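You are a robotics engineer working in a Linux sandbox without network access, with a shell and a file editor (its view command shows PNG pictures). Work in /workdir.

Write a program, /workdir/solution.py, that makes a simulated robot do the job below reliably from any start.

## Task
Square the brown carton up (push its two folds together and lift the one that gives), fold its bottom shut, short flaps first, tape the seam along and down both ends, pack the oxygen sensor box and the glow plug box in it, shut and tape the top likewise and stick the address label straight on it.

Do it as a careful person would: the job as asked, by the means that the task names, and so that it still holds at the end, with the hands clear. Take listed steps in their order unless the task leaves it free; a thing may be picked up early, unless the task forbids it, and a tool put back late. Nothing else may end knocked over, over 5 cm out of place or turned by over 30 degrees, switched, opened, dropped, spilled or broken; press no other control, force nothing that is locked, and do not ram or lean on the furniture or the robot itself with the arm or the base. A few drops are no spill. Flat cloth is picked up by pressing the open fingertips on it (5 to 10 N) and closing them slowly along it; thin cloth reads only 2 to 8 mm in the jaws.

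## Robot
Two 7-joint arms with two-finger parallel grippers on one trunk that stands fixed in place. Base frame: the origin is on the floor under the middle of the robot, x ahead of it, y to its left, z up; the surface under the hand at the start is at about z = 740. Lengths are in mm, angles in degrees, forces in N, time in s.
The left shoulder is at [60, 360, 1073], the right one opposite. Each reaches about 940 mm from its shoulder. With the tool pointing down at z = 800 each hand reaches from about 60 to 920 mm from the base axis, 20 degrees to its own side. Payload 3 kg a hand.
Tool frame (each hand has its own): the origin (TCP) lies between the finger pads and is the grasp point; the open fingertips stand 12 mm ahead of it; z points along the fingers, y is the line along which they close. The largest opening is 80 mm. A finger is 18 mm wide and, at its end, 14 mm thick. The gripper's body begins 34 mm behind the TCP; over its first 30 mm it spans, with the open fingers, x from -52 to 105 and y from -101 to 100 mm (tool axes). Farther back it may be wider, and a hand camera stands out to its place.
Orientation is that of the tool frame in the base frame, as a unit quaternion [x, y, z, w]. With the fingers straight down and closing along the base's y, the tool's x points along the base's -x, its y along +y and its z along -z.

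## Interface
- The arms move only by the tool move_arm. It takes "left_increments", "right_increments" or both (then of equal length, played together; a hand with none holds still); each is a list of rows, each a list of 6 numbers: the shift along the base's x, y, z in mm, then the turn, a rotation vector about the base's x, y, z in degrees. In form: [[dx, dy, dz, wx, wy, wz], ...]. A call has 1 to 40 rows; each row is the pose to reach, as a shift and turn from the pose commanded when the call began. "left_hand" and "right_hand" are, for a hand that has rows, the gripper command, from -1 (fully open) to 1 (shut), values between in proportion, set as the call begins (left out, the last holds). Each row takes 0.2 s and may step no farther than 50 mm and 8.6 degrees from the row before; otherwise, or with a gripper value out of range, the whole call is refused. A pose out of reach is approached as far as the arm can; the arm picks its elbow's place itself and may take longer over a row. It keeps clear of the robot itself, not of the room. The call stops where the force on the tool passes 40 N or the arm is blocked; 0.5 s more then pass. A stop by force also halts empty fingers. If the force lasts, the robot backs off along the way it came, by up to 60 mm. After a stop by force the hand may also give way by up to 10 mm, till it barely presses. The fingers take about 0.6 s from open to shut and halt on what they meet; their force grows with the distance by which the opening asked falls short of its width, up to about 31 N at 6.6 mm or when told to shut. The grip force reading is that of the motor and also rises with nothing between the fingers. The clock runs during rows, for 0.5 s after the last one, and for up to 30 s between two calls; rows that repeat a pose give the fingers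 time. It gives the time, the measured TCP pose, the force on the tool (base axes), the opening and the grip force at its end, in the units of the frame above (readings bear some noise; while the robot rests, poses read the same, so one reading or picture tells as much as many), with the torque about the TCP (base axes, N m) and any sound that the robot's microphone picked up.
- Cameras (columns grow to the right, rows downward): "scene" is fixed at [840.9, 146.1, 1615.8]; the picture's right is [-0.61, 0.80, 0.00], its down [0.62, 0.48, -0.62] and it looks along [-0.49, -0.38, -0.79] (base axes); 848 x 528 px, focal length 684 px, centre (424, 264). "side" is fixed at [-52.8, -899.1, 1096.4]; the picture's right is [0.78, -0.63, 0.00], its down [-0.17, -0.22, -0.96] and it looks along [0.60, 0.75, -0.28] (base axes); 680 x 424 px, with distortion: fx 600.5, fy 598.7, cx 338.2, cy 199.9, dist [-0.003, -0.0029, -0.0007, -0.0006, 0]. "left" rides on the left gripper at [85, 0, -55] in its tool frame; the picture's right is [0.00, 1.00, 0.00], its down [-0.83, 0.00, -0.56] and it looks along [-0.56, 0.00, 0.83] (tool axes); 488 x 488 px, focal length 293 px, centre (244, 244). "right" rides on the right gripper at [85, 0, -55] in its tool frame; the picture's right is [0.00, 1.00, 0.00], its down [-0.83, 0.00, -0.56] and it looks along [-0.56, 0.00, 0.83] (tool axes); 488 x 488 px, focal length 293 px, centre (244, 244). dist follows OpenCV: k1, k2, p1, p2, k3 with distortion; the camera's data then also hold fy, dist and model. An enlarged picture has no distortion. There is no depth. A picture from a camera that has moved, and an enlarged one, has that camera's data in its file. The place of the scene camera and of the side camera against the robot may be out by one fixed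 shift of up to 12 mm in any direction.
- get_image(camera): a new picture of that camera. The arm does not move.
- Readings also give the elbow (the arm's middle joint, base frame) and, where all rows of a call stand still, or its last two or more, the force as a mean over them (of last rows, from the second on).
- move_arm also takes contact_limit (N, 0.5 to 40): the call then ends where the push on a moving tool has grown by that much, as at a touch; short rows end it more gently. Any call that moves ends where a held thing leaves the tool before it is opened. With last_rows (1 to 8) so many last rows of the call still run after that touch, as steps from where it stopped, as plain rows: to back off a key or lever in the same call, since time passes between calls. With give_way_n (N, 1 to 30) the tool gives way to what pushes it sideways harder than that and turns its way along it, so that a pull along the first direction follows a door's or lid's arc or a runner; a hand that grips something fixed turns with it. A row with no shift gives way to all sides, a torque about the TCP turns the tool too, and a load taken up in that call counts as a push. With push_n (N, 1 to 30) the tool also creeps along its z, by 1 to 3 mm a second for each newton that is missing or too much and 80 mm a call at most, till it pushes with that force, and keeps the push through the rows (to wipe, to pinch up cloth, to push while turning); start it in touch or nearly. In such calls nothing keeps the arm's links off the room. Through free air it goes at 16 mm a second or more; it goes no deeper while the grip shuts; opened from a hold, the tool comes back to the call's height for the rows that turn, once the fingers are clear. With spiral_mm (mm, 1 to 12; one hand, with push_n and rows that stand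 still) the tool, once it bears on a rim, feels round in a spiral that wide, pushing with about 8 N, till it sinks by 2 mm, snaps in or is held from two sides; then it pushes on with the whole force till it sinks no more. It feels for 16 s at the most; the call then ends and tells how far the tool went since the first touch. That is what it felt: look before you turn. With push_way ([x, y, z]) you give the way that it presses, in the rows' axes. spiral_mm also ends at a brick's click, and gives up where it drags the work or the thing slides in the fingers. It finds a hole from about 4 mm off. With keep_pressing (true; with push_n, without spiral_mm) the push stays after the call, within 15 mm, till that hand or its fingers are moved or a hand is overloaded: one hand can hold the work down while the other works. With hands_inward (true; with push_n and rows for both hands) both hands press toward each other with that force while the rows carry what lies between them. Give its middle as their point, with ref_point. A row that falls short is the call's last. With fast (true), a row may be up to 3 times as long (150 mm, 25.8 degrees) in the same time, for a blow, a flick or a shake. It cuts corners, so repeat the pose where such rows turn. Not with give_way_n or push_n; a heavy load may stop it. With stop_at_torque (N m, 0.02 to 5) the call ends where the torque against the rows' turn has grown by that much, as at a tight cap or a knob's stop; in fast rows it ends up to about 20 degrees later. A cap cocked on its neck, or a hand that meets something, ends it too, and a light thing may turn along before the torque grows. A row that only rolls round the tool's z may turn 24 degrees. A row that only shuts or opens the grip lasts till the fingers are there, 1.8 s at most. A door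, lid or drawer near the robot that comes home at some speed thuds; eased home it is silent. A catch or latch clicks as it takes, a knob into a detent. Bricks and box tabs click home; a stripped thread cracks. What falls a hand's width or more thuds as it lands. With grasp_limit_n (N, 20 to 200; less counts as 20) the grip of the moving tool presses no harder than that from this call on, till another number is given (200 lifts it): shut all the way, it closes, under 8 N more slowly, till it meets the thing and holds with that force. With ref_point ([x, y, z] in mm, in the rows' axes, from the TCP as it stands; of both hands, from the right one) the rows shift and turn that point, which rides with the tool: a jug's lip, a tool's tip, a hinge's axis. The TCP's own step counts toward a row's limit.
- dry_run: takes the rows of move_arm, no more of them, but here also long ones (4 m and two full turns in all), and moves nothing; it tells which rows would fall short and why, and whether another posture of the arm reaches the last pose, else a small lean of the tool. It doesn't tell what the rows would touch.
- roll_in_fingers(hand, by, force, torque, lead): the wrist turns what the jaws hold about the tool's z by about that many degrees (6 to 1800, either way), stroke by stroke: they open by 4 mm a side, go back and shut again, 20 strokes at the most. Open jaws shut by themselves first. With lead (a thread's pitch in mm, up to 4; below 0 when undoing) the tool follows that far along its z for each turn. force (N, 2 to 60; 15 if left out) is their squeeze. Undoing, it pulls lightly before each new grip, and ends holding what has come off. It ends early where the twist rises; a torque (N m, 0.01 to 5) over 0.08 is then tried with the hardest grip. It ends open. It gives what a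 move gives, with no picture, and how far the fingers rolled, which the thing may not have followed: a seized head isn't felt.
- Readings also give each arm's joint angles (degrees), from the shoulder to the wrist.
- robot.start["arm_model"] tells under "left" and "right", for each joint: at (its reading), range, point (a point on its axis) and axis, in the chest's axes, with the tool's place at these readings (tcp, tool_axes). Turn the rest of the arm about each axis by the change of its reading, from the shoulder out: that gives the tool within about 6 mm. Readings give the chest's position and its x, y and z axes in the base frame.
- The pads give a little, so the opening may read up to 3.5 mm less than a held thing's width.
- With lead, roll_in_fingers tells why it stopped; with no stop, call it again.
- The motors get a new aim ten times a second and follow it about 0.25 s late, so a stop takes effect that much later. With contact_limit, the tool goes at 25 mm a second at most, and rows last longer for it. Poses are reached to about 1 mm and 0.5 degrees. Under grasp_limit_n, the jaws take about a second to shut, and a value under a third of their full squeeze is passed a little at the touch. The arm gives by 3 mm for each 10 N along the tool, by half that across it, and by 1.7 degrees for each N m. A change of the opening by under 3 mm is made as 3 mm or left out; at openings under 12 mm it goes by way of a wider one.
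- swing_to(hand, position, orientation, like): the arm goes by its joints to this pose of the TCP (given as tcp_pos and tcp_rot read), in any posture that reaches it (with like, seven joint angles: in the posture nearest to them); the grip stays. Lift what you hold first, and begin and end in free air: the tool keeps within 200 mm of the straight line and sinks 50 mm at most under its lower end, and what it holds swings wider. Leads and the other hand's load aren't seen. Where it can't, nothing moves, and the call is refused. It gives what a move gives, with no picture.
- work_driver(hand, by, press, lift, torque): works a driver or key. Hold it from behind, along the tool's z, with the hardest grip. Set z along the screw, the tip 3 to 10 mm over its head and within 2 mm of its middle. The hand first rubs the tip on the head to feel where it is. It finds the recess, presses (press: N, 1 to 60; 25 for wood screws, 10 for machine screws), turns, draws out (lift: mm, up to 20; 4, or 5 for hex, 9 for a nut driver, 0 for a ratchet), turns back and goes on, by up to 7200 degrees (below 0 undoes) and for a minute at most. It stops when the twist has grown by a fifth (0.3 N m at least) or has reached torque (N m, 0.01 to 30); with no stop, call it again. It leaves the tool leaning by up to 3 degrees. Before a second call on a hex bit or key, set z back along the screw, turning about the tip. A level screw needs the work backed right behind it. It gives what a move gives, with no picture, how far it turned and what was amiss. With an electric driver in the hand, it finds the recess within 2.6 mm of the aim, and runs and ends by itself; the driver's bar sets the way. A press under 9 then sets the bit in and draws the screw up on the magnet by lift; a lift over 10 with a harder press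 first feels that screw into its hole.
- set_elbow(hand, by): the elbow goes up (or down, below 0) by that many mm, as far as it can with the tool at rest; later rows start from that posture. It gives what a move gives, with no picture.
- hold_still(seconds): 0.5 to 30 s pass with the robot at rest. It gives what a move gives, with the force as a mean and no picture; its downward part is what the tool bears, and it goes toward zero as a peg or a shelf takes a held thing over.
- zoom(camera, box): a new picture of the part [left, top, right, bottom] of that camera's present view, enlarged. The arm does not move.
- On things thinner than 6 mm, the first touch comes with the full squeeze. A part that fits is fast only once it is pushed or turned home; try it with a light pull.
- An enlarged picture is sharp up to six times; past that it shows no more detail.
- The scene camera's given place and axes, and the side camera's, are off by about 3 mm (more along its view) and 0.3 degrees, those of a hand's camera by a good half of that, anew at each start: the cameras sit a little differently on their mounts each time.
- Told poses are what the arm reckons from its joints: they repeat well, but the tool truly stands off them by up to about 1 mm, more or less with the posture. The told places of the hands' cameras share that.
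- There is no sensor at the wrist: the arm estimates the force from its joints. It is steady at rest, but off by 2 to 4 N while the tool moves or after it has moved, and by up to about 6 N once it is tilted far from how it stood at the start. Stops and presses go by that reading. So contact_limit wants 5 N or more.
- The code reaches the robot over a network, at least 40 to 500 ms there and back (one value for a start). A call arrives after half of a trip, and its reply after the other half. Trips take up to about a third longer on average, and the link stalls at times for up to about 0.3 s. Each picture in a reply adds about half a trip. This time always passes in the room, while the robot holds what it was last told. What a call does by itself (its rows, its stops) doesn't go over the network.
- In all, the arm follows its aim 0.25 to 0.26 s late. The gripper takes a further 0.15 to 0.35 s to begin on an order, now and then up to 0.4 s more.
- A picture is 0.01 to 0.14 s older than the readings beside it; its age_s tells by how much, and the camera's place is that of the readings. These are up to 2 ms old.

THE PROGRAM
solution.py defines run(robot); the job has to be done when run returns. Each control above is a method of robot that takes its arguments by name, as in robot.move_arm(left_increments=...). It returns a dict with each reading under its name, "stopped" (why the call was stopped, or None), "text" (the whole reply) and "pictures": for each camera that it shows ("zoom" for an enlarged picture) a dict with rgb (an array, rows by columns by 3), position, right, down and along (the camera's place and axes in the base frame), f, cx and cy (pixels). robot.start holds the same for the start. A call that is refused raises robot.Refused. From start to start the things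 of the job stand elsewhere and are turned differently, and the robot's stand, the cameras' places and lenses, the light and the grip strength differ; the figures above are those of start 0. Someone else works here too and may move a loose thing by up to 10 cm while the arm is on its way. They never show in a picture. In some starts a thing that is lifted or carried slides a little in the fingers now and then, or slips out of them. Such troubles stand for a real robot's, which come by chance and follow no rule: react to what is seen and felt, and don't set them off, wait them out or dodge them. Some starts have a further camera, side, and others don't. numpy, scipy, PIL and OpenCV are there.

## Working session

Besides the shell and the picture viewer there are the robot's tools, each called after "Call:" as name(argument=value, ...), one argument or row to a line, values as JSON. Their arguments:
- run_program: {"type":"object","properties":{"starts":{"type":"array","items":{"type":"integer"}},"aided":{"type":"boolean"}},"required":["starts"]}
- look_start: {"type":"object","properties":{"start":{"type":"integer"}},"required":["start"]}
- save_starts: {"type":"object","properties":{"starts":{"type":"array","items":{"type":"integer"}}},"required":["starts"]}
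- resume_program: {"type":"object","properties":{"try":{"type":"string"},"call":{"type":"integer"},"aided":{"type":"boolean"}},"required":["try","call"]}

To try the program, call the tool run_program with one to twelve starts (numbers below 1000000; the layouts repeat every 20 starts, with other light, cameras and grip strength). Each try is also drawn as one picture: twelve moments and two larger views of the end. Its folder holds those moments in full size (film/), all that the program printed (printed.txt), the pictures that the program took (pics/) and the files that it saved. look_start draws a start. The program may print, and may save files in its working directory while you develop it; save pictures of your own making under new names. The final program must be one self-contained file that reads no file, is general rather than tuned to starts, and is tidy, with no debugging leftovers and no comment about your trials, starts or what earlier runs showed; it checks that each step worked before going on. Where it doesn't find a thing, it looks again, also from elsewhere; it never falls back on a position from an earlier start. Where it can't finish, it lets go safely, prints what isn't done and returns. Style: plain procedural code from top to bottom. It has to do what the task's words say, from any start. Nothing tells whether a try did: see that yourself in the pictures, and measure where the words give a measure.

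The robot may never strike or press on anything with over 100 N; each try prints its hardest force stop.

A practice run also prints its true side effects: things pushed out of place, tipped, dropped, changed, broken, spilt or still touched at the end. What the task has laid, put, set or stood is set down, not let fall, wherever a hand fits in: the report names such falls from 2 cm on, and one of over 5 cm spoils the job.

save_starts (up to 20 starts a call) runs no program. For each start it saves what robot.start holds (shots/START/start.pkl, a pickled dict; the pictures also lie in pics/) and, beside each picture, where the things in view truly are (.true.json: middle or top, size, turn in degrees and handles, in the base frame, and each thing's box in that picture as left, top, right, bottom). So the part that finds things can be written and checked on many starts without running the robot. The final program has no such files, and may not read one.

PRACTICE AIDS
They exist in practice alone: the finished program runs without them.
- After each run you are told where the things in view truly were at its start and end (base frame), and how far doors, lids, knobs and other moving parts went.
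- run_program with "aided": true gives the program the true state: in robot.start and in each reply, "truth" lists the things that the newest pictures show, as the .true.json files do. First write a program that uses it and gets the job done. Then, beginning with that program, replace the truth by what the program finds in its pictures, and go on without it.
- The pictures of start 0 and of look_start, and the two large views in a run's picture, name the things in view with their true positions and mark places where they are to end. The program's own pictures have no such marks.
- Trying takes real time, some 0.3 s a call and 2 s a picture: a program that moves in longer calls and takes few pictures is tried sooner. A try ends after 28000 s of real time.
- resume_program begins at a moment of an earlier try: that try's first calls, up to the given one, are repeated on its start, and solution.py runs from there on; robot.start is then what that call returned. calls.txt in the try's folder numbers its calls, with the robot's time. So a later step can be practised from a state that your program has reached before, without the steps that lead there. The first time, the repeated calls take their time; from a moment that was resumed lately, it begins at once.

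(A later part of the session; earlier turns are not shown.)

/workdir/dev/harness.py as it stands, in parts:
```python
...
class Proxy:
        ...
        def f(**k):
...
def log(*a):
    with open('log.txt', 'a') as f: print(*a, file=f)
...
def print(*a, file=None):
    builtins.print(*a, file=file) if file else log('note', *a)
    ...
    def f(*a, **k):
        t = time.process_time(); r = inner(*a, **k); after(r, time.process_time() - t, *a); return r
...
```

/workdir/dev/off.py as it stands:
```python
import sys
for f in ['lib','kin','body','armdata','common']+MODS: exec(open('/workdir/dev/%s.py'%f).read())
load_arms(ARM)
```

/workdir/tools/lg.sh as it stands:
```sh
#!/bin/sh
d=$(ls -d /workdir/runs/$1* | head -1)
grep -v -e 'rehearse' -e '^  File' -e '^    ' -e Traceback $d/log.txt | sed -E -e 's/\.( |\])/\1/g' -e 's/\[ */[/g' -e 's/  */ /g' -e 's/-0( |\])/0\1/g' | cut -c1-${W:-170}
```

```bash
cd /workdir && W=230 tools/lg.sh 097_start1 | awk '/STEP 13/,/STEP 14/' | grep -v -e '^ fit' -e swing | head -60
```

```text
STEP 13 fold the long top flaps call 304 t 771.5
 place [520 -205 24.5] 15s
 #307 move_ L[533 -66 1035] F[0 1 2] o80 R[583 -345 1035] F[1 -1 -1] o80.0 
 #308 move_ L[533 -66 961] F[-1 1 2] o80 R[583 -345 961] F[0 -1 0] o80.0 
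 #309 move_ L[533 -66 916] F[0 -1 0] o80 R[583 -345 916] F[0 -2 0] o80.0 
 #310 move_ L[533 -67 917] F[0 -2 4] o4 R[582 -343 916] F[-3 0 1] o6.7 | [480 -155 792] 56.0 t90 btf=-12 ftf=-4 lbf=93 ltf=98 lw=88 rbf=93 rtf=97
note trouble: a flap is not between the fingers
 #311 move_ L[533 -66 916] F[0 1 0] o80 R[583 -344 917] F[-2 -1 2] o3.5 | [496 -162 792] 55.0 t90 btf=-2 ftf=-8 lbf=93 ltf=98 lw=88 rbf=93 rtf=97
 #312 move_ L[533 -66 916] F[0 2 -1] o80 R[584 -344 917] F[-1 -2 -1] o80.0 | [496 -162 792] 55.0 t90 btf=-8 ftf=-8 lbf=93 ltf=98 lw=88 rbf=93 rtf=97
 #313 move_ L[533 -65 1068] F[-1 0 1] o80 R[584 -344 917] F[-1 -2 -1] o80.0 
 #314 move_ L[533 -65 1068] F[-2 1 2] o80 R[583 -346 1069] F[1 -1 -2] o80.0 
 #317 move_ L[510 69 1237] F[-3 2 1] o80 R[414 -326 1285] F[0 -1 0] o80.0 
 carton upright [569.5 -207.7 55.5] [95.4 93.7 -8.2 -6.6 -1.8] true front [496.0, -162.0, 792.0] yaw 55.0 tilt 90 mid [569 -209 792] btf=-8 ftf=-8 lbf=93 ltf=98 lw=88 rbf=93 rtf=97
 place [569.5 -207.7 55.5] 9s
 #322 move_ L[525 -101 1036] F[-1 0 0] o80 R[613 -313 1035] F[-1 -2 1] o80.0 gap39 
 #323 move_ L[524 -100 961] F[-1 1 1] o80 R[612 -314 960] F[-1 -2 1] o80.0 
 #324 move_ L[525 -100 915] F[0 -1 4] o80 R[613 -313 916] F[1 -1 3] o80.0 
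 #325 move_ L[525 -102 916] F[2 -3 3] o4 R[612 -312 916] F[-3 1 5] o5.6 | [491 -159 793] 56.0 t90 btf=-9 ftf=-3 lbf=93 ltf=98 lw=88 rbf=93 rtf=97
 #326 move_ L[534 -106 924] F[0 2 -2] o3 R[606 -309 924] F[1 -4 -2] o3.4 gap34 | [496 -161 801] 56.0 t90 lbf=93 ltf=98 lw=88 rbf=93 rtf=97
 #327 move_ L[520 -98 914] F[-1 0 5] o3 R[619 -317 915] F[1 -2 3] o3.4 | [496 -161 792] 56.0 t90 btf=-12 ftf=-12 lbf=93 ltf=98 lw=88 rbf=93 rtf=97
 #328 move_ L[521 -98 914] F[-1 0 3] o79 R[619 -316 914] F[1 -2 1] o80.0 
 #329 move_ L[520 -98 1033] F[-1 0 1] o79 R[618 -317 1034] F[-1 -1 0] o80.0 
 #332 move_ L[521 62 1232] F[0 2 4] o79 R[427 -326 1279] F[0 0 1] o80.0 
 carton upright [569.7 -206.3 56.4] [100.5 103.1 -12 -10.5 -1.2] true front [496.0, -161.0, 792.0] yaw 56.0 tilt 90 mid [569.5 -207 792 ] btf=-12 ftf=-12 lbf=93 ltf=98 lw=88 rbf=93 rtf=97
 #337 move_ L[704 -64 1050] F[-1 0 2] o79 R[490 -384 1050] F[0 -2 0] o80.0 
 #338 move_ L[704 -65 955] F[-1 -1 2] o79 R[490 -384 956] F[1 -1 0] o80.0 
 #339 move_ L[660 -130 852] F[0 0 4] o79 R[534 -318 852] F[0 -1 2] o80.0 gap23 
 #340 move_ L[683 -96 812] F[-7 -6 2] o80 R[510 -354 813] F[4 6 1] o80.0 | [496 -161 792] 56.0 t90 btf=-12 ftf=-12 lbf=93 ltf=172 lw=88 rbf=93 rtf=172
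 #342 move_ L[664 -124 890] F[-2 0 0] o79 R[529 -325 892] F[0 -2 -1] o80.0 gap37 | [496 -161 792] 56.0 t90 btf=-12 ftf=-12 lbf=93 ltf=104 lw=88 rbf=93 rtf=104
 #343 move_ L[665 -124 1050] F[-1 0 4] o79 R[529 -325 1052] F[2 0 0] o80.0 gap39 
 #346 move_ L[520 69 1235] F[-2 0 1] o79 R[425 -327 1285] F[0 0 0] o80.0 
 carton upright [569.7 -206.3 56 ] [99.4 106 -11.7 -10.5 -1.9] true front [496.0, -161.0, 792.0] yaw 56.0 tilt 90 mid [569.5 -207.5 792 ] btf=-12 ftf=-12 lbf=93 ltf=104 lw=88 rbf=93 rtf=104
 place [560 -180 21] 14s
 #351 move_ L[542 -66 1036] F[-2 -1 2] o79 R[596 -345 1035] F[-1 -1 0] o80.0 
 #352 move_ L[541 -66 961] F[0 0 1] o79 R[597 -345 961] F[0 -1 2] o80.0 
 #353 move_ L[541 -66 915] F[0 2 2] o79 R[597 -345 915] F[0 0 1] o80.0 
 #354 move_ L[542 -68 916] F[2 -3 3] o4 R[595 -343 915] F[-3 3 2] o6.1 | [492 -159 792] 57.0 t90 btf=-11 ftf=-6 lbf=93 ltf=104 lw=88 rbf=93 rtf=104
note trouble: a flap is not between the fingers
 #355 move_ L[542 -69 917] F[-1 0 1] o80 R[596 -344 916] F[-2 2 3] o3.5 | [503 -164 792] 56.0 t90 btf=-3 ftf=-8 lbf=93 ltf=104 lw=88 rbf=93 rtf=104
 #356 move_ L[542 -69 916] F[-1 0 1] o80 R[597 -346 916] F[0 0 0] o79.5 | [503 -164 792] 56.0 t90 btf=-8 ftf=-8 lbf=93 ltf=104 lw=88 rbf=93 rtf=104
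 #357 move_ L[541 -66 1069] F[1 1 1] o80 R[597 -346 916] F[0 0 -1] o79.5 
 #358 move_ L[541 -66 1069] F[0 1 1] o80 R[597 -346 1069] F[0 -1 -1] o79.5 
 #361 move_ L[520 70 1237] F[-1 1 2] o80 R[424 -328 1287] F[0 0 -1] o79.5 
 carton upright [576.8 -208.4 56.9] [93.3 84 -7.8 -7 -1.8] true front [503.0, -164.0, 792.0] yaw 56.0 tilt 90 mid [577 -209.5 792 ] btf=-8 ftf=-8 lbf=93 ltf=104 lw=88 rbf=93 rtf=104
 place [576.8 -208.4 56.9] 10s
 #366 move_ L[530 -103 1036] F[-1 0 1] o80 R[623 -313 1035] F[0 0 1] o79.5 gap37 
 #367 move_ L[530 -104 962] F[0 0 4] o80 R[624 -312 960] F[1 -2 0] o79.5 gap38 
 #368 move_ L[530 -104 916] F[-1 1 3] o80 R[623 -312 915] F[0 -2 1] o79.5 gap38 
 #369 move_ L[530 -104 916] F[0 -2 1] o4 R[622 -311 915] F[-3 0 2] o5.6 gap37 | [497 -161 792] 57.0 t90 btf=-10 ftf=-2 lbf=93 ltf=104 lw=88 rbf=93 rtf=104
 #370 move_ L[538 -108 925] F[-4 2 1] o3 R[616 -308 924] F[1 -4 -2] o3.4 gap30 | [503 -163 801] 57.0 t90 lbf=93 ltf=104 lw=88 rbf=93 rtf=104
 #371 move_ L[525 -100 915] F[-2 0 7] o3 R[629 -316 915] F[2 -3 4] o3.4 | [502 -164 792] 57.0 t90 btf=-12 ftf=-12 lbf=93 ltf=104 lw=88 rbf=93 rtf=104
 #372 move_ L[526 -100 915] F[-2 1 4] o80 R[628 -316 914] F[1 -2 0] o80.0 
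 #373 move_ L[526 -101 1034] F[0 1 2] o80 R[628 -316 1033] F[0 -2 0] o80.0 
 #376 move_ L[529 61 1231] F[-2 1 2] o80 R[435 -327 1280] F[-1 -1 -1] o80.0 
 carton upright [577.4 -207.4 57.5] [95.1 102.2 -11.6 -10.9 -1.7] true front [502.0, -164.0, 792.0] yaw 57.0 tilt 90 mid [576.5 -208.5 792 ] btf=-12 ftf=-12 lbf=93 ltf=104 lw=88 rbf=93 rtf=104
 #381 move_ L[709 -63 1050] F[-2 0 2] o80 R[502 -387 1050] F[0 0 0] o80.0 
 #382 move_ L[709 -63 955] F[-2 0 4] o80 R[502 -387 955] F[1 -3 0] o80.0 
 #383 move_ L[666 -130 852] F[-2 1 2] o80 R[544 -321 852] F[0 -1 0] o80.0 gap22 
 #384 move_ L[688 -95 813] F[-5 -6 3] o80 R[522 -356 813] F[3 7 1] o80.0 | [503 -164 792] 57.0 t90 btf=-12 ftf=-12 lbf=93 ltf=172 lw=88 rbf=93 rtf=172
 #386 move_ L[670 -123 892] F[0 0 1] o80 R[540 -327 892] F[1 -2 -2] o80.0 gap38 | [503 -163 792] 57.0 t90 btf=-12 ftf=-12 lbf=93 ltf=106 lw=88 rbf=93 rtf=106
```

View /workdir/runs/097_start1/film.png

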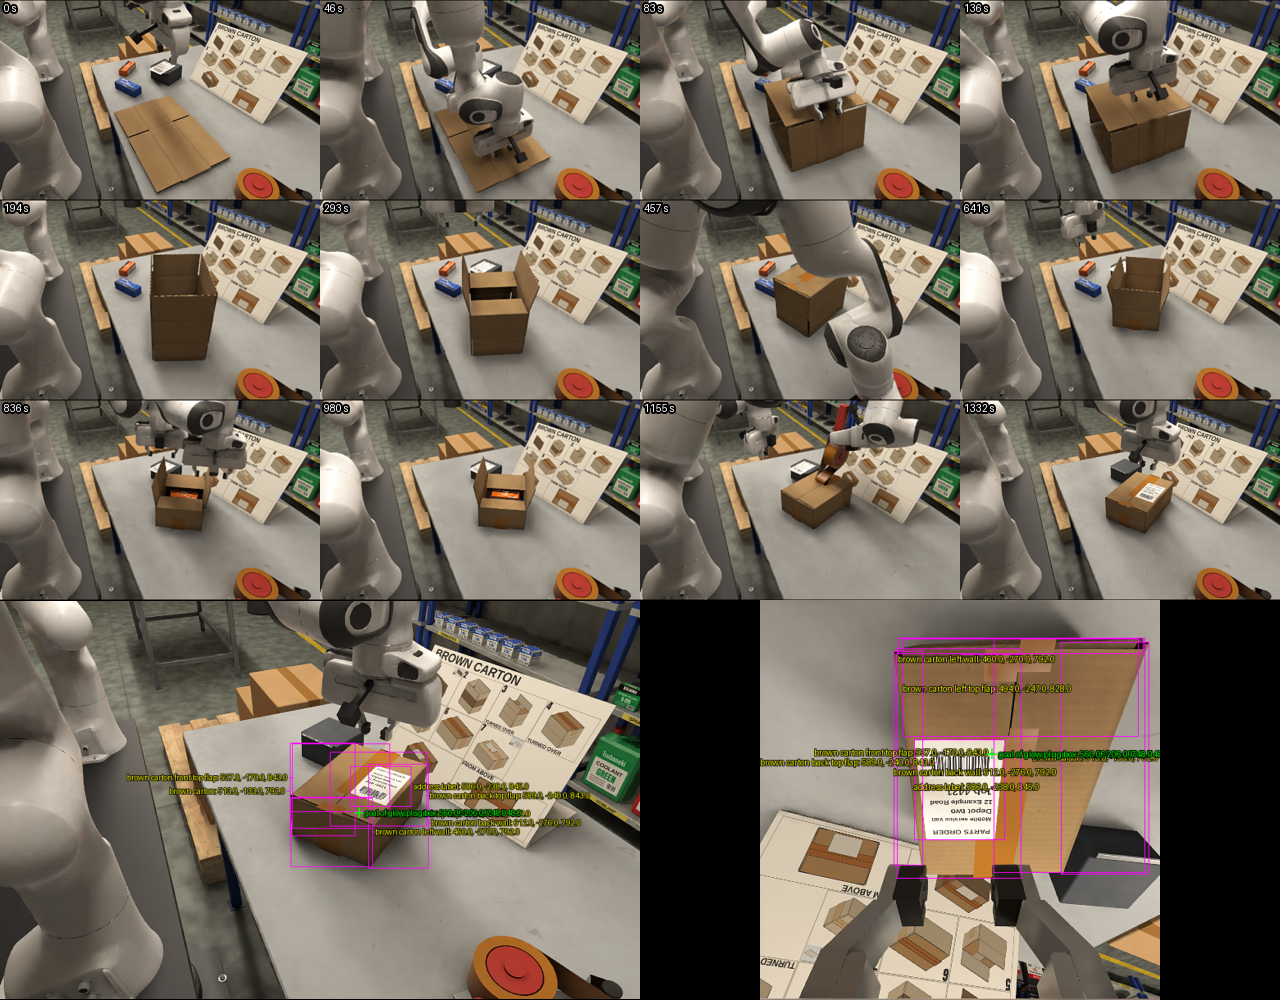

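```bash
cd /workdir && ls runs/097_start1/film | head -30; ls runs/097_start1/pics | wc -l; ls runs/097_start1/pics | tail -30; W=230 tools/lg.sh 097_start1 | awk '/STEP 14/,/STEP 15/' | grep -v -e '^ fit' | cut -c1-200
```

```text
00_0s.png
01_46s.png
02_83s.png
03_136s.png
04_194s.png
05_293s.png
06_457s.png
07_641s.png
08_836s.png
09_980s.png
10_1155s.png
11_1332s.png
152
443_left.json
443_left.png
444_right.json
444_right.png
459_left.json
459_left.png
460_right.json
460_right.png
474_left.json
474_left.png
475_right.json
475_right.png
480_right.json
480_right.png
482_right.json
482_right.png
517_right.json
517_right.png
522_left.json
522_left.png
523_right.json
523_right.png
538_left.json
538_left.png
539_right.json
539_right.png
545_right.json
545_right.png
547_right.json
547_right.png
STEP 14 tape the top call 416 t 1095.5
 #417 swing L[517 59 1183] F[-1 0 3] o80 R[568 -274 1038] F[1 -1 0] o80.0 
 #418 swing L[517 59 1183] F[-1 -2 2] o80 R[532 -342 1227] F[-1 0 -1] o80.0 
 #419 move_ L[517 59 1183] F[-1 -2 2] o80 R[531 -340 1225] F[0 -1 0] o80.0 
 carton upright [559.1 -180.5 21.2] [95.7 100.5 55.4 51.9 -1.4] true front [526.0, -101.0, 792.0] yaw 21.0 tilt 90 mid [559.5 -181 792 ] btf=53 ftf=53 lbf=93 ltf=105 lw=88 rbf=93 rtf=105
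 #422 swing L[517 59 1183] F[-2 0 4] o80 R[494 -648 1000] F[2 2 0] o80.0 
 #423 move_ L[517 59 1183] F[-2 -1 4] o80 R[495 -648 1002] F[1 2 -1] o80.0 
 #424 move_ L[517 59 1183] F[-2 -1 4] o80 R[495 -648 1002] F[1 2 -1] o80.0 
 #425 move_ L[517 59 1183] F[-2 -1 4] o80 R[495 -648 1002] F[1 2 -1] o80.0 
 gun [534.2 -635.9 -6.2] [534.0, -636.0, 769.0] -8.0
 #427 move_ L[517 59 1183] F[-2 2 3] o80 R[494 -648 842] F[0 1 0] o80.0 
 gun [533.1 -636 -6.9] [534.0, -636.0, 769.0] -8.0
 #429 move_ L[518 59 1183] F[-2 2 3] o80 R[494 -648 771] F[0 0 2] o80.0 
 #430 move_ L[518 59 1183] F[-2 1 3] o80 R[494 -648 772] F[1 0 2] o22.1 
 #431 move_ L[518 59 1183] F[-2 2 3] o80 R[494 -648 771] F[1 1 2] o22.1 
 #432 move_ L[518 59 1183] F[-2 2 4] o80 R[492 -648 1002] F[0 0 -7] o22.1 [0.1 0.3 0 ] 
 #433 swing L[518 59 1183] F[-5 0 2] o80 R[740 -112 1095] F[2 -5 -3] o22.1 [-0.2 0.3 0.1] 
 #434 swing L[475 -214 966] F[0 3 2] o80 R[740 -112 1095] F[2 -4 -4] o22.1 [-0.4 0.3 0.1] gap31 
 #435 move_ L[476 -213 968] F[0 0 1] o80 R[741 -113 1095] F[2 -4 -4] o22.1 [-0.5 0.3 0.2] gap33 
 #436 move_ L[476 -213 884] F[-1 0 6] o80 R[741 -113 1095] F[2 -4 -4] o22.1 [-0.4 0.4 0 ] | [526 -101 792] 21.0 t90 btf=60 ftf=61 lbf=93 ltf=105 lw=88 rbf=93 rtf=105
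 #437 move_ L[476 -214 856] F[0 0 11] o13 R[741 -113 1095] F[2 -4 -4] o22.1 [-0.3 0.4 -0.1] | [525 -101 792] 21.0 t90 lbf=93 ltf=105 lw=88 rbf=93 rtf=105
 #438 move_ L[476 -214 856] F[0 0 11] o13 R[730 -117 979] F[1 -4 -2] o22.1 [-0.3 0.2 0.2] 
 #439 move_ L[476 -214 856] F[0 0 11] o13 R[700 -128 1042] F[2 -4 -4] o22.1 ['heard: rip'] [-0.3 0.4 0.1] 
 #440 move_ L[476 -214 856] F[0 0 11] o13 R[701 -128 1041] F[2 -4 -3] o22.1 [-0.4 0.2 0.3] 
 #441 move_ L[476 -214 856] F[0 0 11] o13 R[701 -128 1039] F[2 -4 -2] o22.1 [-0.4 0.2 0.1] 
 #442 move_ L[476 -214 856] F[0 0 12] o13 R[700 -127 1037] F[2 -5 -2] o22.1 [-0.4 0.1 0.2] 
 #443 move_ L[476 -214 856] F[-1 0 12] o13 R[700 -128 1037] F[2 -5 3] o22.1 ['heard: rip'] [-0.4 0.3 0.1] 
 #444 move_ L[476 -214 856] F[0 0 11] o13 R[700 -128 1037] F[2 -4 6] o22.1 [-0.4 0.3 0.2] 
note slip [-0.5 0 0.1]
 #445 move_ L[476 -214 856] F[0 0 11] o13 R[653 -147 1027] F[3 -4 4] o22.1 ['heard: rip, rip'] [-0.6 0.5 0.1] 
 #446 move_ L[396 -7 947] F[-2 0 2] o14 R[654 -147 1027] F[3 -4 4] o22.1 [-0.6 0.4 0.2] 
 #447 move_ L[396 -7 947] F[-2 0 2] o14 R[466 -219 1032] F[3 -4 -4] o22.1 ['heard: rip, rip, rip'] [-0.2 0.3 0.2] 
 #448 move_ L[607 -108 877] F[-1 0 0] o14 R[466 -219 1032] F[1 -6 -3] o22.1 [-0.4 0.3 0.1] gap23 
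 #449 move_ L[607 -109 856] F[0 1 9] o14 R[466 -219 1032] F[1 -5 -3] o22.1 [-0.4 0.3 0.1] gap25 
 #450 move_ L[607 -109 856] F[-1 1 10] o14 R[323 -274 992] F[3 -5 -3] o22.1 ['heard: snap, rip'] [-0.3 0.5 0.3] 
 #451 move_ L[607 -109 856] F[-1 1 10] o14 R[315 -277 927] F[-2 -6 -3] o22.6 [-0.5 0.7 0.1] 
 #452 move_ L[607 -109 856] F[-1 1 10] o14 R[352 -264 961] F[0 -4 -5] o22.7 ['heard: snap'] [-0.4 0.4 0 ] 
 #453 move_ L[599 -89 967] F[-2 1 3] o14 R[350 -265 1088] F[1 -4 -4] o22.6 [-0.2 0.4 0 ] 
note direct room 5
 #454 swing L[599 -90 967] F[1 0 3] o14 R[483 -514 1206] F[-1 -2 -5] o22.1 [0.1 0.1 0.1] 
 #455 swing L[599 -90 967] F[0 1 2] o14 R[494 -649 1000] F[0 0 -4] o22.1 [0.2 0.2 0.1] 
 #456 move_ L[599 -90 967] F[0 1 2] o14 R[494 -649 1001] F[-1 0 -4] o22.1 [0.1 0.2 0 ] 
 #457 move_ L[599 -89 967] F[-1 2 1] o14 R[494 -649 842] F[0 0 -3] o22.1 [0.1 0.3 0.2] 
 #458 move_ L[599 -90 967] F[-1 1 1] o14 R[494 -648 784] F[1 1 -3] o22.1 [0 0.2 -0.1] 
 #459 move_ L[599 -90 967] F[0 -1 1] o14 R[494 -649 772] F[0 1 -2] o22.1 ["stopped in row 6 (right hand): the force on the tool changed by as much as was asked; the commanded pose now lies on the row'
 #460 move_ L[599 -89 967] F[0 1 2] o14 R[494 -649 772] F[0 1 0] o80.0 [0 -0.1 0.1] 
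 #461 move_ L[599 -90 967] F[-2 0 1] o14 R[494 -649 1000] F[-2 0 -2] o80.0 
 gun [535 -636.9 -6.7] [534.0, -638.0, 769.0] -8.0
STEP 15 turn the carton for the label call 462 t 1205.3
```

```bash
cd /workdir && for s in 1 2 6 7 8 9 10 11; do echo "== $s"; W=200 tools/lg.sh 097_start$s | grep -A8 'note slip' | sed -E 's/move_ L\[[^]]*\] //; s/\| .*//' | cut -c1-150; done
```

```text
== 1
note slip [-1.4 0 0.4]
 #161 F[0 0 9] o14 R[610 -163 1112] F[3 -6 6] o22.1 ['heard: rip, rip'] [-0.8 0.5 0 ] 
 #162 F[0 0 1] o14 R[610 -163 1112] F[1 -6 5] o22.1 [-0.6 0.4 -0.3] 
 #163 F[-1 0 1] o14 R[430 -248 1116] F[1 -3 -1] o22.1 ['heard: rip, rip, rip'] [-0.4 0.2 0 ] 
 #164 F[-1 0 0] o14 R[430 -248 1116] F[1 -4 -1] o22.1 [-0.6 0.2 -0.1] gap21 
 #165 F[-1 1 11] o14 R[430 -248 1116] F[1 -4 -1] o22.1 [-0.6 0.2 -0.1] gap24 
 #166 F[0 2 10] o14 R[291 -312 1077] F[2 -3 -1] o22.1 ['heard: snap, rip'] [-0.8 0.3 0.4] 
 #167 F[-1 1 10] o14 R[283 -316 1012] F[0 -5 -2] o22.7 [-0.7 0.7 0 ] 
 #168 F[-1 2 11] o14 R[318 -300 1046] F[0 -4 -3] o22.7 [-0.5 0.2 0.1] 
--
note slip [-0.5 0 0.1]
 #445 F[0 0 11] o13 R[653 -147 1027] F[3 -4 4] o22.1 ['heard: rip, rip'] [-0.6 0.5 0.1] 
 #446 F[-2 0 2] o14 R[654 -147 1027] F[3 -4 4] o22.1 [-0.6 0.4 0.2] 
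 #447 F[-2 0 2] o14 R[466 -219 1032] F[3 -4 -4] o22.1 ['heard: rip, rip, rip'] [-0.2 0.3 0.2] 
 #448 F[-1 0 0] o14 R[466 -219 1032] F[1 -6 -3] o22.1 [-0.4 0.3 0.1] gap23 
 #449 F[0 1 9] o14 R[466 -219 1032] F[1 -5 -3] o22.1 [-0.4 0.3 0.1] gap25 
 #450 F[-1 1 10] o14 R[323 -274 992] F[3 -5 -3] o22.1 ['heard: snap, rip'] [-0.3 0.5 0.3] 
 #451 F[-1 1 10] o14 R[315 -277 927] F[-2 -6 -3] o22.6 [-0.5 0.7 0.1] 
 #452 F[-1 1 10] o14 R[352 -264 961] F[0 -4 -5] o22.7 ['heard: snap'] [-0.4 0.4 0 ] 
== 2
note slip [-1.4 0 0.4]
 #161 F[0 0 9] o13 R[478 -198 1111] F[-1 2 4] o21.9 ['heard: rip, rip'] [-0.5 -0.1 0 ] 
 #162 F[1 -2 1] o14 R[478 -198 1111] F[0 2 5] o21.9 [-0.6 0 0.2] 
 #163 F[2 -1 1] o14 R[313 -310 1116] F[-1 1 -1] o21.9 ['heard: rip, rip, rip'] [-0.6 -0.2 0.1] 
 #164 F[1 0 -1] o14 R[312 -309 1116] F[0 2 -3] o21.9 [-0.5 -0.1 0.2] gap20 
 #165 F[1 0 10] o14 R[312 -309 1116] F[-1 2 -3] o21.9 [-0.5 -0.1 0.1] gap23 
 #166 F[1 0 9] o14 R[185 -394 1076] F[0 2 0] o21.9 [-0.7 -0.1 0.1] 
 #167 F[1 1 11] o14 R[179 -400 1012] F[3 -1 2] o23.4 ['the right upper arm leant on something, up to 8 N', 'heard: snap, rip'] [-0.5 0.9 0.5] 
 #168 F[0 2 11] o14 R[210 -378 1044] F[-2 2 -2] o23.4 ['the right upper arm leant on something, up to 6 N'] [-0.6 -0.1 -0.2] 
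--
note slip [-2.4 0 0.7]
 #463 F[0 -2 8] o14 R[569 -238 1026] F[0 2 7] o21.9 ['heard: rip, rip'] [-0.7 0 0.2] 
 #464 F[1 -2 1] o14 R[569 -239 1026] F[1 3 7] o22.2 [-0.6 0.2 0.2] 
 #465 F[0 -2 0] o14 R[388 -321 1030] F[0 1 -2] o21.9 ['heard: rip, rip, rip'] [-0.5 -0.1 0.2] 
 #466 F[-1 1 1] o14 R[388 -322 1030] F[-1 3 -1] o21.9 [-0.7 -0.1 0.2] gap20 
 #467 F[-4 4 12] o15 R[388 -321 1030] F[0 3 -1] o21.9 [-0.6 -0.1 0.2] gap24 
 #468 F[-3 4 13] o15 R[247 -385 990] F[0 2 -2] o21.9 ['heard: snap, rip'] [-0.4 0.1 0 ] 
 #469 F[-3 3 12] o15 R[241 -388 926] F[-4 0 -1] o22.5 ['heard: rip'] [-0.8 0.4 0.1] 
 #470 F[-2 2 12] o15 R[277 -373 960] F[-2 2 -3] o22.5 ['heard: rip'] [-0.4 0.1 -0.1] 
== 6
note slip [-4.3 0 1.3]
 #168 F[0 0 9] o14 R[539 -68 1108] F[1 1 9] o22.1 ['heard: rip, rip'] [-0.4 0.2 0.2] 
 #169 F[0 0 0] o14 R[539 -69 1108] F[0 -1 6] o22.1 [-0.4 0.3 0.1] 
 #170 F[0 1 0] o14 R[382 -188 1113] F[1 0 2] o22.1 ['heard: rip, rip, rip, rip'] [-0.1 -0.2 0.2] 
 #171 F[1 0 0] o14 R[381 -188 1114] F[-1 0 4] o22.1 [0 -0.3 0.1] gap18 
 #172 F[-1 2 11] o14 R[381 -188 1114] F[-1 0 4] o22.1 [-0.1 -0.3 0 ] gap22 
 #173 F[0 1 10] o14 R[259 -282 1072] F[1 1 -1] o22.1 ['heard: rip, rip'] [-0.5 0 0.2] 
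 #174 F[3 4 10] o14 R[253 -286 1009] F[-4 -3 3] o22.4 ['heard: rip, rip'] [-1.2 0.4 0.2] 
 #175 F[2 3 10] o14 R[284 -262 1042] F[-4 -2 -2] o22.4 ['heard: snap'] [-0.8 0.2 0 ] 
== 7
note slip [-6.2 0 1.9]
 #169 F[1 -2 9] o14 R[593 -187 1107] F[0 1 3] o22.1 ['heard: rip, rip'] [0 0.5 -0.2] 
 #170 F[-2 -1 0] o14 R[593 -188 1107] F[-2 0 2] o22.1 [-0.1 0.5 -0.2] 
 #171 F[0 -1 0] o14 R[414 -269 1113] F[-2 2 -1] o22.1 ['heard: rip, rip, rip, rip'] [0.2 -0.4 -0.1] 
 #172 F[0 -2 2] o14 R[414 -270 1112] F[-2 0 1] o22.1 [0.3 -0.4 -0.1] gap18 
 #173 F[-2 -2 7] o14 R[414 -270 1112] F[-2 -2 1] o22.1 [0.2 -0.4 -0.2] gap20 
 #174 F[-1 -3 8] o14 R[274 -333 1072] F[-3 0 -8] o22.1 ['heard: rip, rip'] [0.2 0.2 -0.3] 
 #175 F[4 1 10] o14 R[268 -336 1008] F[-9 -4 -5] o22.1 ['heard: rip'] [-0.4 0.6 -0.1] 
 #176 F[1 0 7] o14 R[302 -320 1041] F[-5 -3 -5] o22.1 ['heard: snap'] [0 0.4 -0.3] 
--
note slip [-5.3 0 1.6]
 #504 F[-2 0 10] o13 R[569 -208 1023] F[-1 -2 0] o22.1 ['heard: rip, rip'] [0.2 0.3 -0.2] 
 #505 F[0 -3 0] o14 R[569 -209 1022] F[-2 -2 0] o22.1 [0 0.3 -0.2] 
 #506 F[1 -1 0] o14 R[395 -300 1028] F[0 -1 -2] o22.1 ['heard: rip, rip, rip, rip'] [0.5 -0.2 -0.1] 
 #507 F[0 -1 -1] o14 R[394 -300 1028] F[-2 -1 2] o22.1 [0.3 -0.2 -0.2] gap18 
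 #508 F[-4 2 11] o14 R[394 -300 1028] F[-1 -2 -1] o22.1 [0.4 -0.2 -0.2] gap23 
 #509 F[-2 1 11] o14 R[258 -370 987] F[-2 -1 -7] o22.1 ['heard: rip, rip'] [0 0.1 -0.1] 
 #510 F[1 2 12] o14 R[251 -374 924] F[-9 -6 -5] o22.5 ['heard: rip, rip'] [-0.5 1 -0.2] 
 #511 F[2 2 11] o14 R[286 -356 957] F[-5 -5 -8] o22.5 ['heard: snap'] [-0.1 0.6 -0.2] 
== 8
note slip [-1.4 0 0.4]
 #162 F[-1 0 11] o13 R[515 -43 1111] F[2 4 4] o22.0 ['heard: rip, rip'] [-0.1 0.1 0.5] 
 #163 F[0 -2 1] o14 R[515 -43 1111] F[2 4 4] o22.0 [-0.3 0 0.4] 
 #164 F[0 0 0] o14 R[365 -175 1115] F[-2 4 1] o22.0 ['heard: rip, rip, rip, rip'] [0.1 -0.2 0 ] 
 #165 F[-1 3 1] o14 R[365 -175 1115] F[-2 4 1] o22.0 [0 -0.4 0.1] gap21 
 #166 F[-1 2 14] o14 R[365 -175 1115] F[-1 4 0] o22.0 [0 -0.4 0.1] gap23 
 #167 F[0 1 13] o14 R[250 -276 1076] F[0 3 -2] o22.0 ['heard: rip, rip'] [-0.3 -0.2 0.2] 
 #168 F[0 2 14] o14 R[244 -281 1010] F[-2 -1 -1] o22.0 ['heard: rip, rip'] [-0.6 0.1 0.4] 
 #169 F[0 2 14] o14 R[272 -255 1044] F[-1 4 -5] o22.0 [-0.1 0 0.1] 
--
note slip [0.5 0 -0.1]
 #392 F[-1 1 14] o13 R[536 9 1029] F[0 4 2] o22.0 ['heard: rip, rip'] [-0.1 -0.1 0.1] 
 #393 F[1 0 -1] o14 R[536 9 1029] F[0 3 3] o22.0 [-0.3 -0.1 0.1] 
 #394 F[1 0 -1] o14 R[387 -126 1033] F[0 3 -1] o22.0 ['heard: rip, rip, rip, rip'] [-0.1 -0.3 0.2] 
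 #395 F[-1 2 -1] o14 R[387 -126 1033] F[0 4 -2] o22.0 [-0.1 -0.3 0.3] gap22 
 #396 F[-2 4 15] o14 R[387 -126 1033] F[1 4 -2] o22.0 [-0.1 -0.3 0.3] gap24 
 #397 F[-2 4 14] o14 R[272 -229 992] F[-1 3 -4] o22.0 ['heard: rip, rip'] [-0.1 -0.4 0.2] 
 #398 F[-1 4 14] o14 R[265 -234 928] F[-2 0 -2] o22.4 ['heard: rip, rip'] [-0.7 -0.1 0.4] 
 #399 F[-2 4 15] o14 R[294 -209 962] F[-1 0 -4] o22.4 ['heard: snap'] [-0.1 -0.1 -0.1] 
== 9
note slip [-4.3 0 1.3]
 #167 F[-3 -2 12] o14 R[543 -75 1108] F[0 2 8] o22.0 ['heard: rip, rip'] [-0.6 0.1 -0.1] 
 #168 F[-3 0 1] o14 R[543 -75 1108] F[2 0 5] o22.0 [-0.5 0.2 0.1] 
 #169 F[-1 1 2] o14 R[385 -194 1115] F[1 2 3] o22.0 ['heard: rip, rip, rip, rip'] [-0.2 -0.4 0 ] 
 #170 F[-1 2 1] o14 R[385 -194 1115] F[2 1 5] o22.0 [-0.3 -0.3 0.1] gap20 
 #171 F[-4 2 11] o14 R[385 -194 1115] F[2 1 4] o22.0 [-0.2 -0.2 0 ] gap23 
 #172 F[-3 1 11] o14 R[261 -286 1073] F[1 0 -2] o22.0 ['heard: rip, rip'] [-0.5 0.1 0 ] 
 #173 F[0 4 10] o14 R[256 -291 1010] F[-4 -2 -2] o22.0 ['heard: rip, rip'] [-0.8 0.6 0.1] 
 #174 F[1 4 10] o14 R[286 -268 1042] F[2 -1 -2] o22.0 ['heard: snap'] [-0.7 0.3 0.3] 
== 10
note slip [-6.2 0 1.9]
 #164 F[-1 1 7] o13 R[608 -141 1107] F[1 0 7] o21.9 ['heard: rip, rip'] [-0.6 0.4 0 ] 
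 #165 F[0 2 0] o14 R[608 -141 1106] F[0 -1 6] o21.9 [-0.7 0.5 -0.1] 
 #166 F[0 1 0] o14 R[434 -231 1112] F[0 0 5] o22.1 ['heard: rip, rip, rip, rip'] [-0.4 -0.2 0 ] 
 #167 F[0 2 -2] o14 R[434 -231 1112] F[0 -1 5] o22.1 [-0.4 -0.1 0 ] gap18 
 #168 F[0 1 9] o14 R[434 -231 1112] F[0 -2 4] o22.1 [-0.4 -0.2 -0.1] gap22 
 #169 F[-1 1 8] o14 R[297 -301 1072] F[0 -1 -4] o21.9 ['heard: rip, rip'] [-0.6 0.3 0 ] 
 #170 F[3 3 8] o13 R[291 -305 1008] F[-3 -4 -2] o22.1 ['heard: rip, rip'] [-0.9 0.7 0 ] 
 #171 F[3 3 7] o13 R[325 -287 1041] F[-2 -2 -3] o22.1 ['heard: snap'] [-0.7 0.4 0.1] 
== 11
note slip [-4.3 0 1.3]
 #163 F[-1 0 10] o13 R[541 -70 1109] F[2 5 8] o22.0 ['heard: rip, rip'] [-0.5 0.3 0.5] 
 #164 F[1 0 -1] o14 R[541 -71 1109] F[1 4 5] o22.0 [-0.6 0.2 0.4] 
 #165 F[0 0 -1] o14 R[384 -192 1114] F[3 5 6] o22.0 ['heard: rip, rip, rip, rip'] [-0.2 -0.4 0.6] 
 #166 F[1 0 2] o14 R[385 -191 1115] F[2 5 4] o22.0 [-0.1 -0.5 0.6] gap19 
 #167 F[1 -1 10] o14 R[385 -192 1115] F[2 4 4] o22.0 [-0.2 -0.5 0.5] gap22 
 #168 F[0 -1 11] o14 R[262 -285 1072] F[2 4 -4] o22.0 ['heard: rip, rip, rip'] [-0.3 0 0.4] 
 #169 F[5 2 9] o14 R[256 -290 1009] F[-4 -1 -2] o22.0 ['heard: rip, rip'] [-0.8 0.5 0.3] 
 #170 F[5 2 9] o14 R[287 -266 1042] F[-1 2 -5] o22.0 ['heard: snap'] [-0.7 0.2 0.4] 
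--
note slip [-3.3 0 1 ]
 #388 F[-1 1 14] o14 R[646 -9 1025] F[2 4 5] o22.0 ['heard: rip, rip'] [-0.5 0.1 0.2] 
 #389 F[1 0 0] o14 R[647 -9 1025] F[2 3 4] o22.0 [-0.5 0.2 0.3] 
 #390 F[1 0 1] o14 R[474 -105 1031] F[2 4 5] o22.0 ['heard: rip, rip, rip, rip'] [0 -0.6 0.3] 
 #391 F[0 0 1] o14 R[474 -105 1031] F[0 3 6] o22.0 [-0.1 -0.6 0.2] gap20 
 #392 F[-4 3 12] o14 R[473 -105 1031] F[1 3 4] o22.0 [0 -0.5 0.2] gap22 
 #393 F[-4 3 12] o14 R[338 -179 989] F[1 3 -3] o22.0 ['heard: rip, rip, rip'] [-0.4 0.1 0.2] 
 #394 F[1 2 11] o14 R[330 -182 925] F[-6 -2 -1] o22.0 ['heard: rip, rip'] [-0.9 0.7 0.3] 
 #395 F[0 3 12] o14 R[364 -164 959] F[-2 0 -3] o22.0 ['heard: snap'] [-0.4 0.3 0.1] 
```

```bash
cd /workdir && cat tools/offv.py tools/tile.py; head -5 runs/097_start1/calls.txt; grep -n STEP runs/097_start1/log.txt; grep -n get_image runs/097_start1/calls.txt | tail -22
```

```text
exec(open('/workdir/tools/off.py').read())
sys.path.insert(0,'/workdir/tools'); import rect,json
world['packed']=[]
def view_of(p, joints=None):
    c=rect.load(p[:-4] if p.endswith('.png') else p); hand='left' if 'left' in p.split('/')[-1] else 'right'
    global call
    call=lambda *a,**k:{'pictures':{hand:c}}
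    v=photo(hand); v['path']=p; return v
COL=dict(table=(128,128,128),cream=(255,240,160),brown=(150,100,30),orange=(255,140,0),red=(255,0,0),blue=(0,0,255),dark=(60,0,60),white=(255,255,255))
def paint(v):
    im=np.zeros(v['seen'].shape+(3,),np.uint8); im[:]=(0,120,0)
    for k in ('table','cream','dark','brown','orange','red','blue'): im[v['colours'][k]]=COL[k]
    im[~v['seen']]//=3; return im
def sheet(ims,out,cols=4,w=400):
    ims=[cv2.resize(i,(w,int(w*i.shape[0]/i.shape[1])),interpolation=cv2.INTER_AREA) for i in ims]
    while len(ims)%cols: ims.append(ims[0]*0)
    cv2.imwrite(out,np.vstack([np.hstack(ims[i:i+cols]) for i in range(0,len(ims),cols)])[...,::-1])
def truth_of(n):
    t={}
    for f in glob.glob('/workdir/shots/%d/pics/*.true.json'%(n%20)):
        d=json.load(open(f)); d=d if isinstance(d,list) else d.get('things',d)
        for x in d: t[x['name']]=x
    return t
def survey_of(d,k=4):
    for h in HANDS: bot.pop((h,'cast'),None)
    world.clear(); world.update(blocks={},packed=[])
    return [f for f in sorted(glob.glob(d+'/pics/*.png')) if '/000_' not in f][:k]
SETS=sorted(glob.glob('/workdir/runs/04[78]_start*'))
import sys
from PIL import Image, ImageDraw
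out=sys.argv[1]; cols=int(sys.argv[2]); w=int(sys.argv[3]); fs=sys.argv[4:]
ims=[Image.open(f).convert('RGB') for f in fs]
ims=[im.resize((w,int(im.height*w/im.width)),Image.LANCZOS) for im in ims]
rows=[ims[i:i+cols] for i in range(0,len(ims),cols)]
H=sum(max(i.height for i in r) for r in rows)
W=Image.new('RGB',(w*cols,H)); y=0; k=0
for r in rows:
    for j,im in enumerate(r):
        W.paste(im,(j*w,y)); ImageDraw.Draw(W).text((j*w+3,y+3),fs[k].split('/')[-1][:-4],fill=(0,255,0)); k+=1
    y+=max(i.height for i in r)
W.save(out)
1 2.0 s swing_to
2 4.0 s swing_to
3 4.9 s move_arm
4 5.2 s get_image
5 5.7 s get_image
1:STEP 0 find the things call 0 t 0.0
25:STEP 1 square the carton call 10 t 11.5
95:STEP 2 stand it bottom up call 64 t 151.1
118:STEP 3 open the bottom call 79 t 196.4
135:STEP 4 fold the short bottom flaps call 89 t 232.8
159:STEP 5 fold the long bottom flaps call 108 t 273.0
192:STEP 6 tape the bottom call 132 t 347.2
252:STEP 7 turn the carton on end call 178 t 460.5
303:STEP 8 set it upright call 214 t 548.5
323:STEP 9 open the top call 229 t 589.5
341:STEP 10 pack the oxygen sensor box call 239 t 631.0
370:STEP 11 pack the glow plug box call 262 t 679.9
399:STEP 12 fold the short top flaps call 285 t 731.2
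423:STEP 13 fold the long top flaps call 304 t 771.5
582:STEP 14 tape the top call 416 t 1095.5
642:STEP 15 turn the carton for the label call 462 t 1205.3
673:STEP 16 stick the label on call 483 t 1245.7
703:STEP 17 smooth the label call 508 t 1309.5
334:334 857.8 s get_image
347:347 895.4 s get_image
348:348 895.9 s get_image
362:362 940.4 s get_image
363:363 940.9 s get_image
377:377 980.8 s get_image
378:378 981.3 s get_image
391:391 1021.6 s get_image
392:392 1022.1 s get_image
406:406 1065.9 s get_image
407:407 1066.4 s get_image
420:420 1100.1 s get_image
421:421 1100.6 s get_image
426:426 1108.2 s get_image
428:428 1111.2 s get_image
462:462 1205.5 s get_image
467:467 1214.1 s get_image
468:468 1214.6 s get_image
482:482 1245.9 s get_image
483:483 1246.4 s get_image
489:489 1257.0 s get_image
491:491 1259.5 s get_image
```

```bash
cd /workdir && cat > tools/pics.py <<'E'
"""pics.py RUN STEP -> the pictures of that step"""
import sys,glob,re
def pics(run,step):
    d='/workdir/runs/'+run
    calls=[int(l.split()[0]) for l in open(d+'/calls.txt') if 'get_image' in l or 'zoom' in l]
    fs=[f for f in sorted(glob.glob(d+'/pics/*.png'),key=lambda f:int(f.split('/')[-1].split('_')[0])) if '/000_' not in f]
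    calls=calls[-len(fs):]
    st={int(m[0]):int(m[1]) for m in re.findall(r'STEP (\d+) .* call (\d+)',open(d+'/log.txt').read())}
    if step not in st: return []
    return [f for c,f in zip(calls,fs) if st[step]<c<=st.get(step+1,1e9)]
if __name__=='__main__': print(' '.join(pics(sys.argv[1],int(sys.argv[2]))))
E
L=""; for s in 1 2 7 8; do for k in 7 15; do L="$L $(python3 tools/pics.py 097_start$s $k | cut -d' ' -f1-2)"; done; done; python3 tools/tile.py out/t.png 4 420 $L
```

```text
(no output)
```

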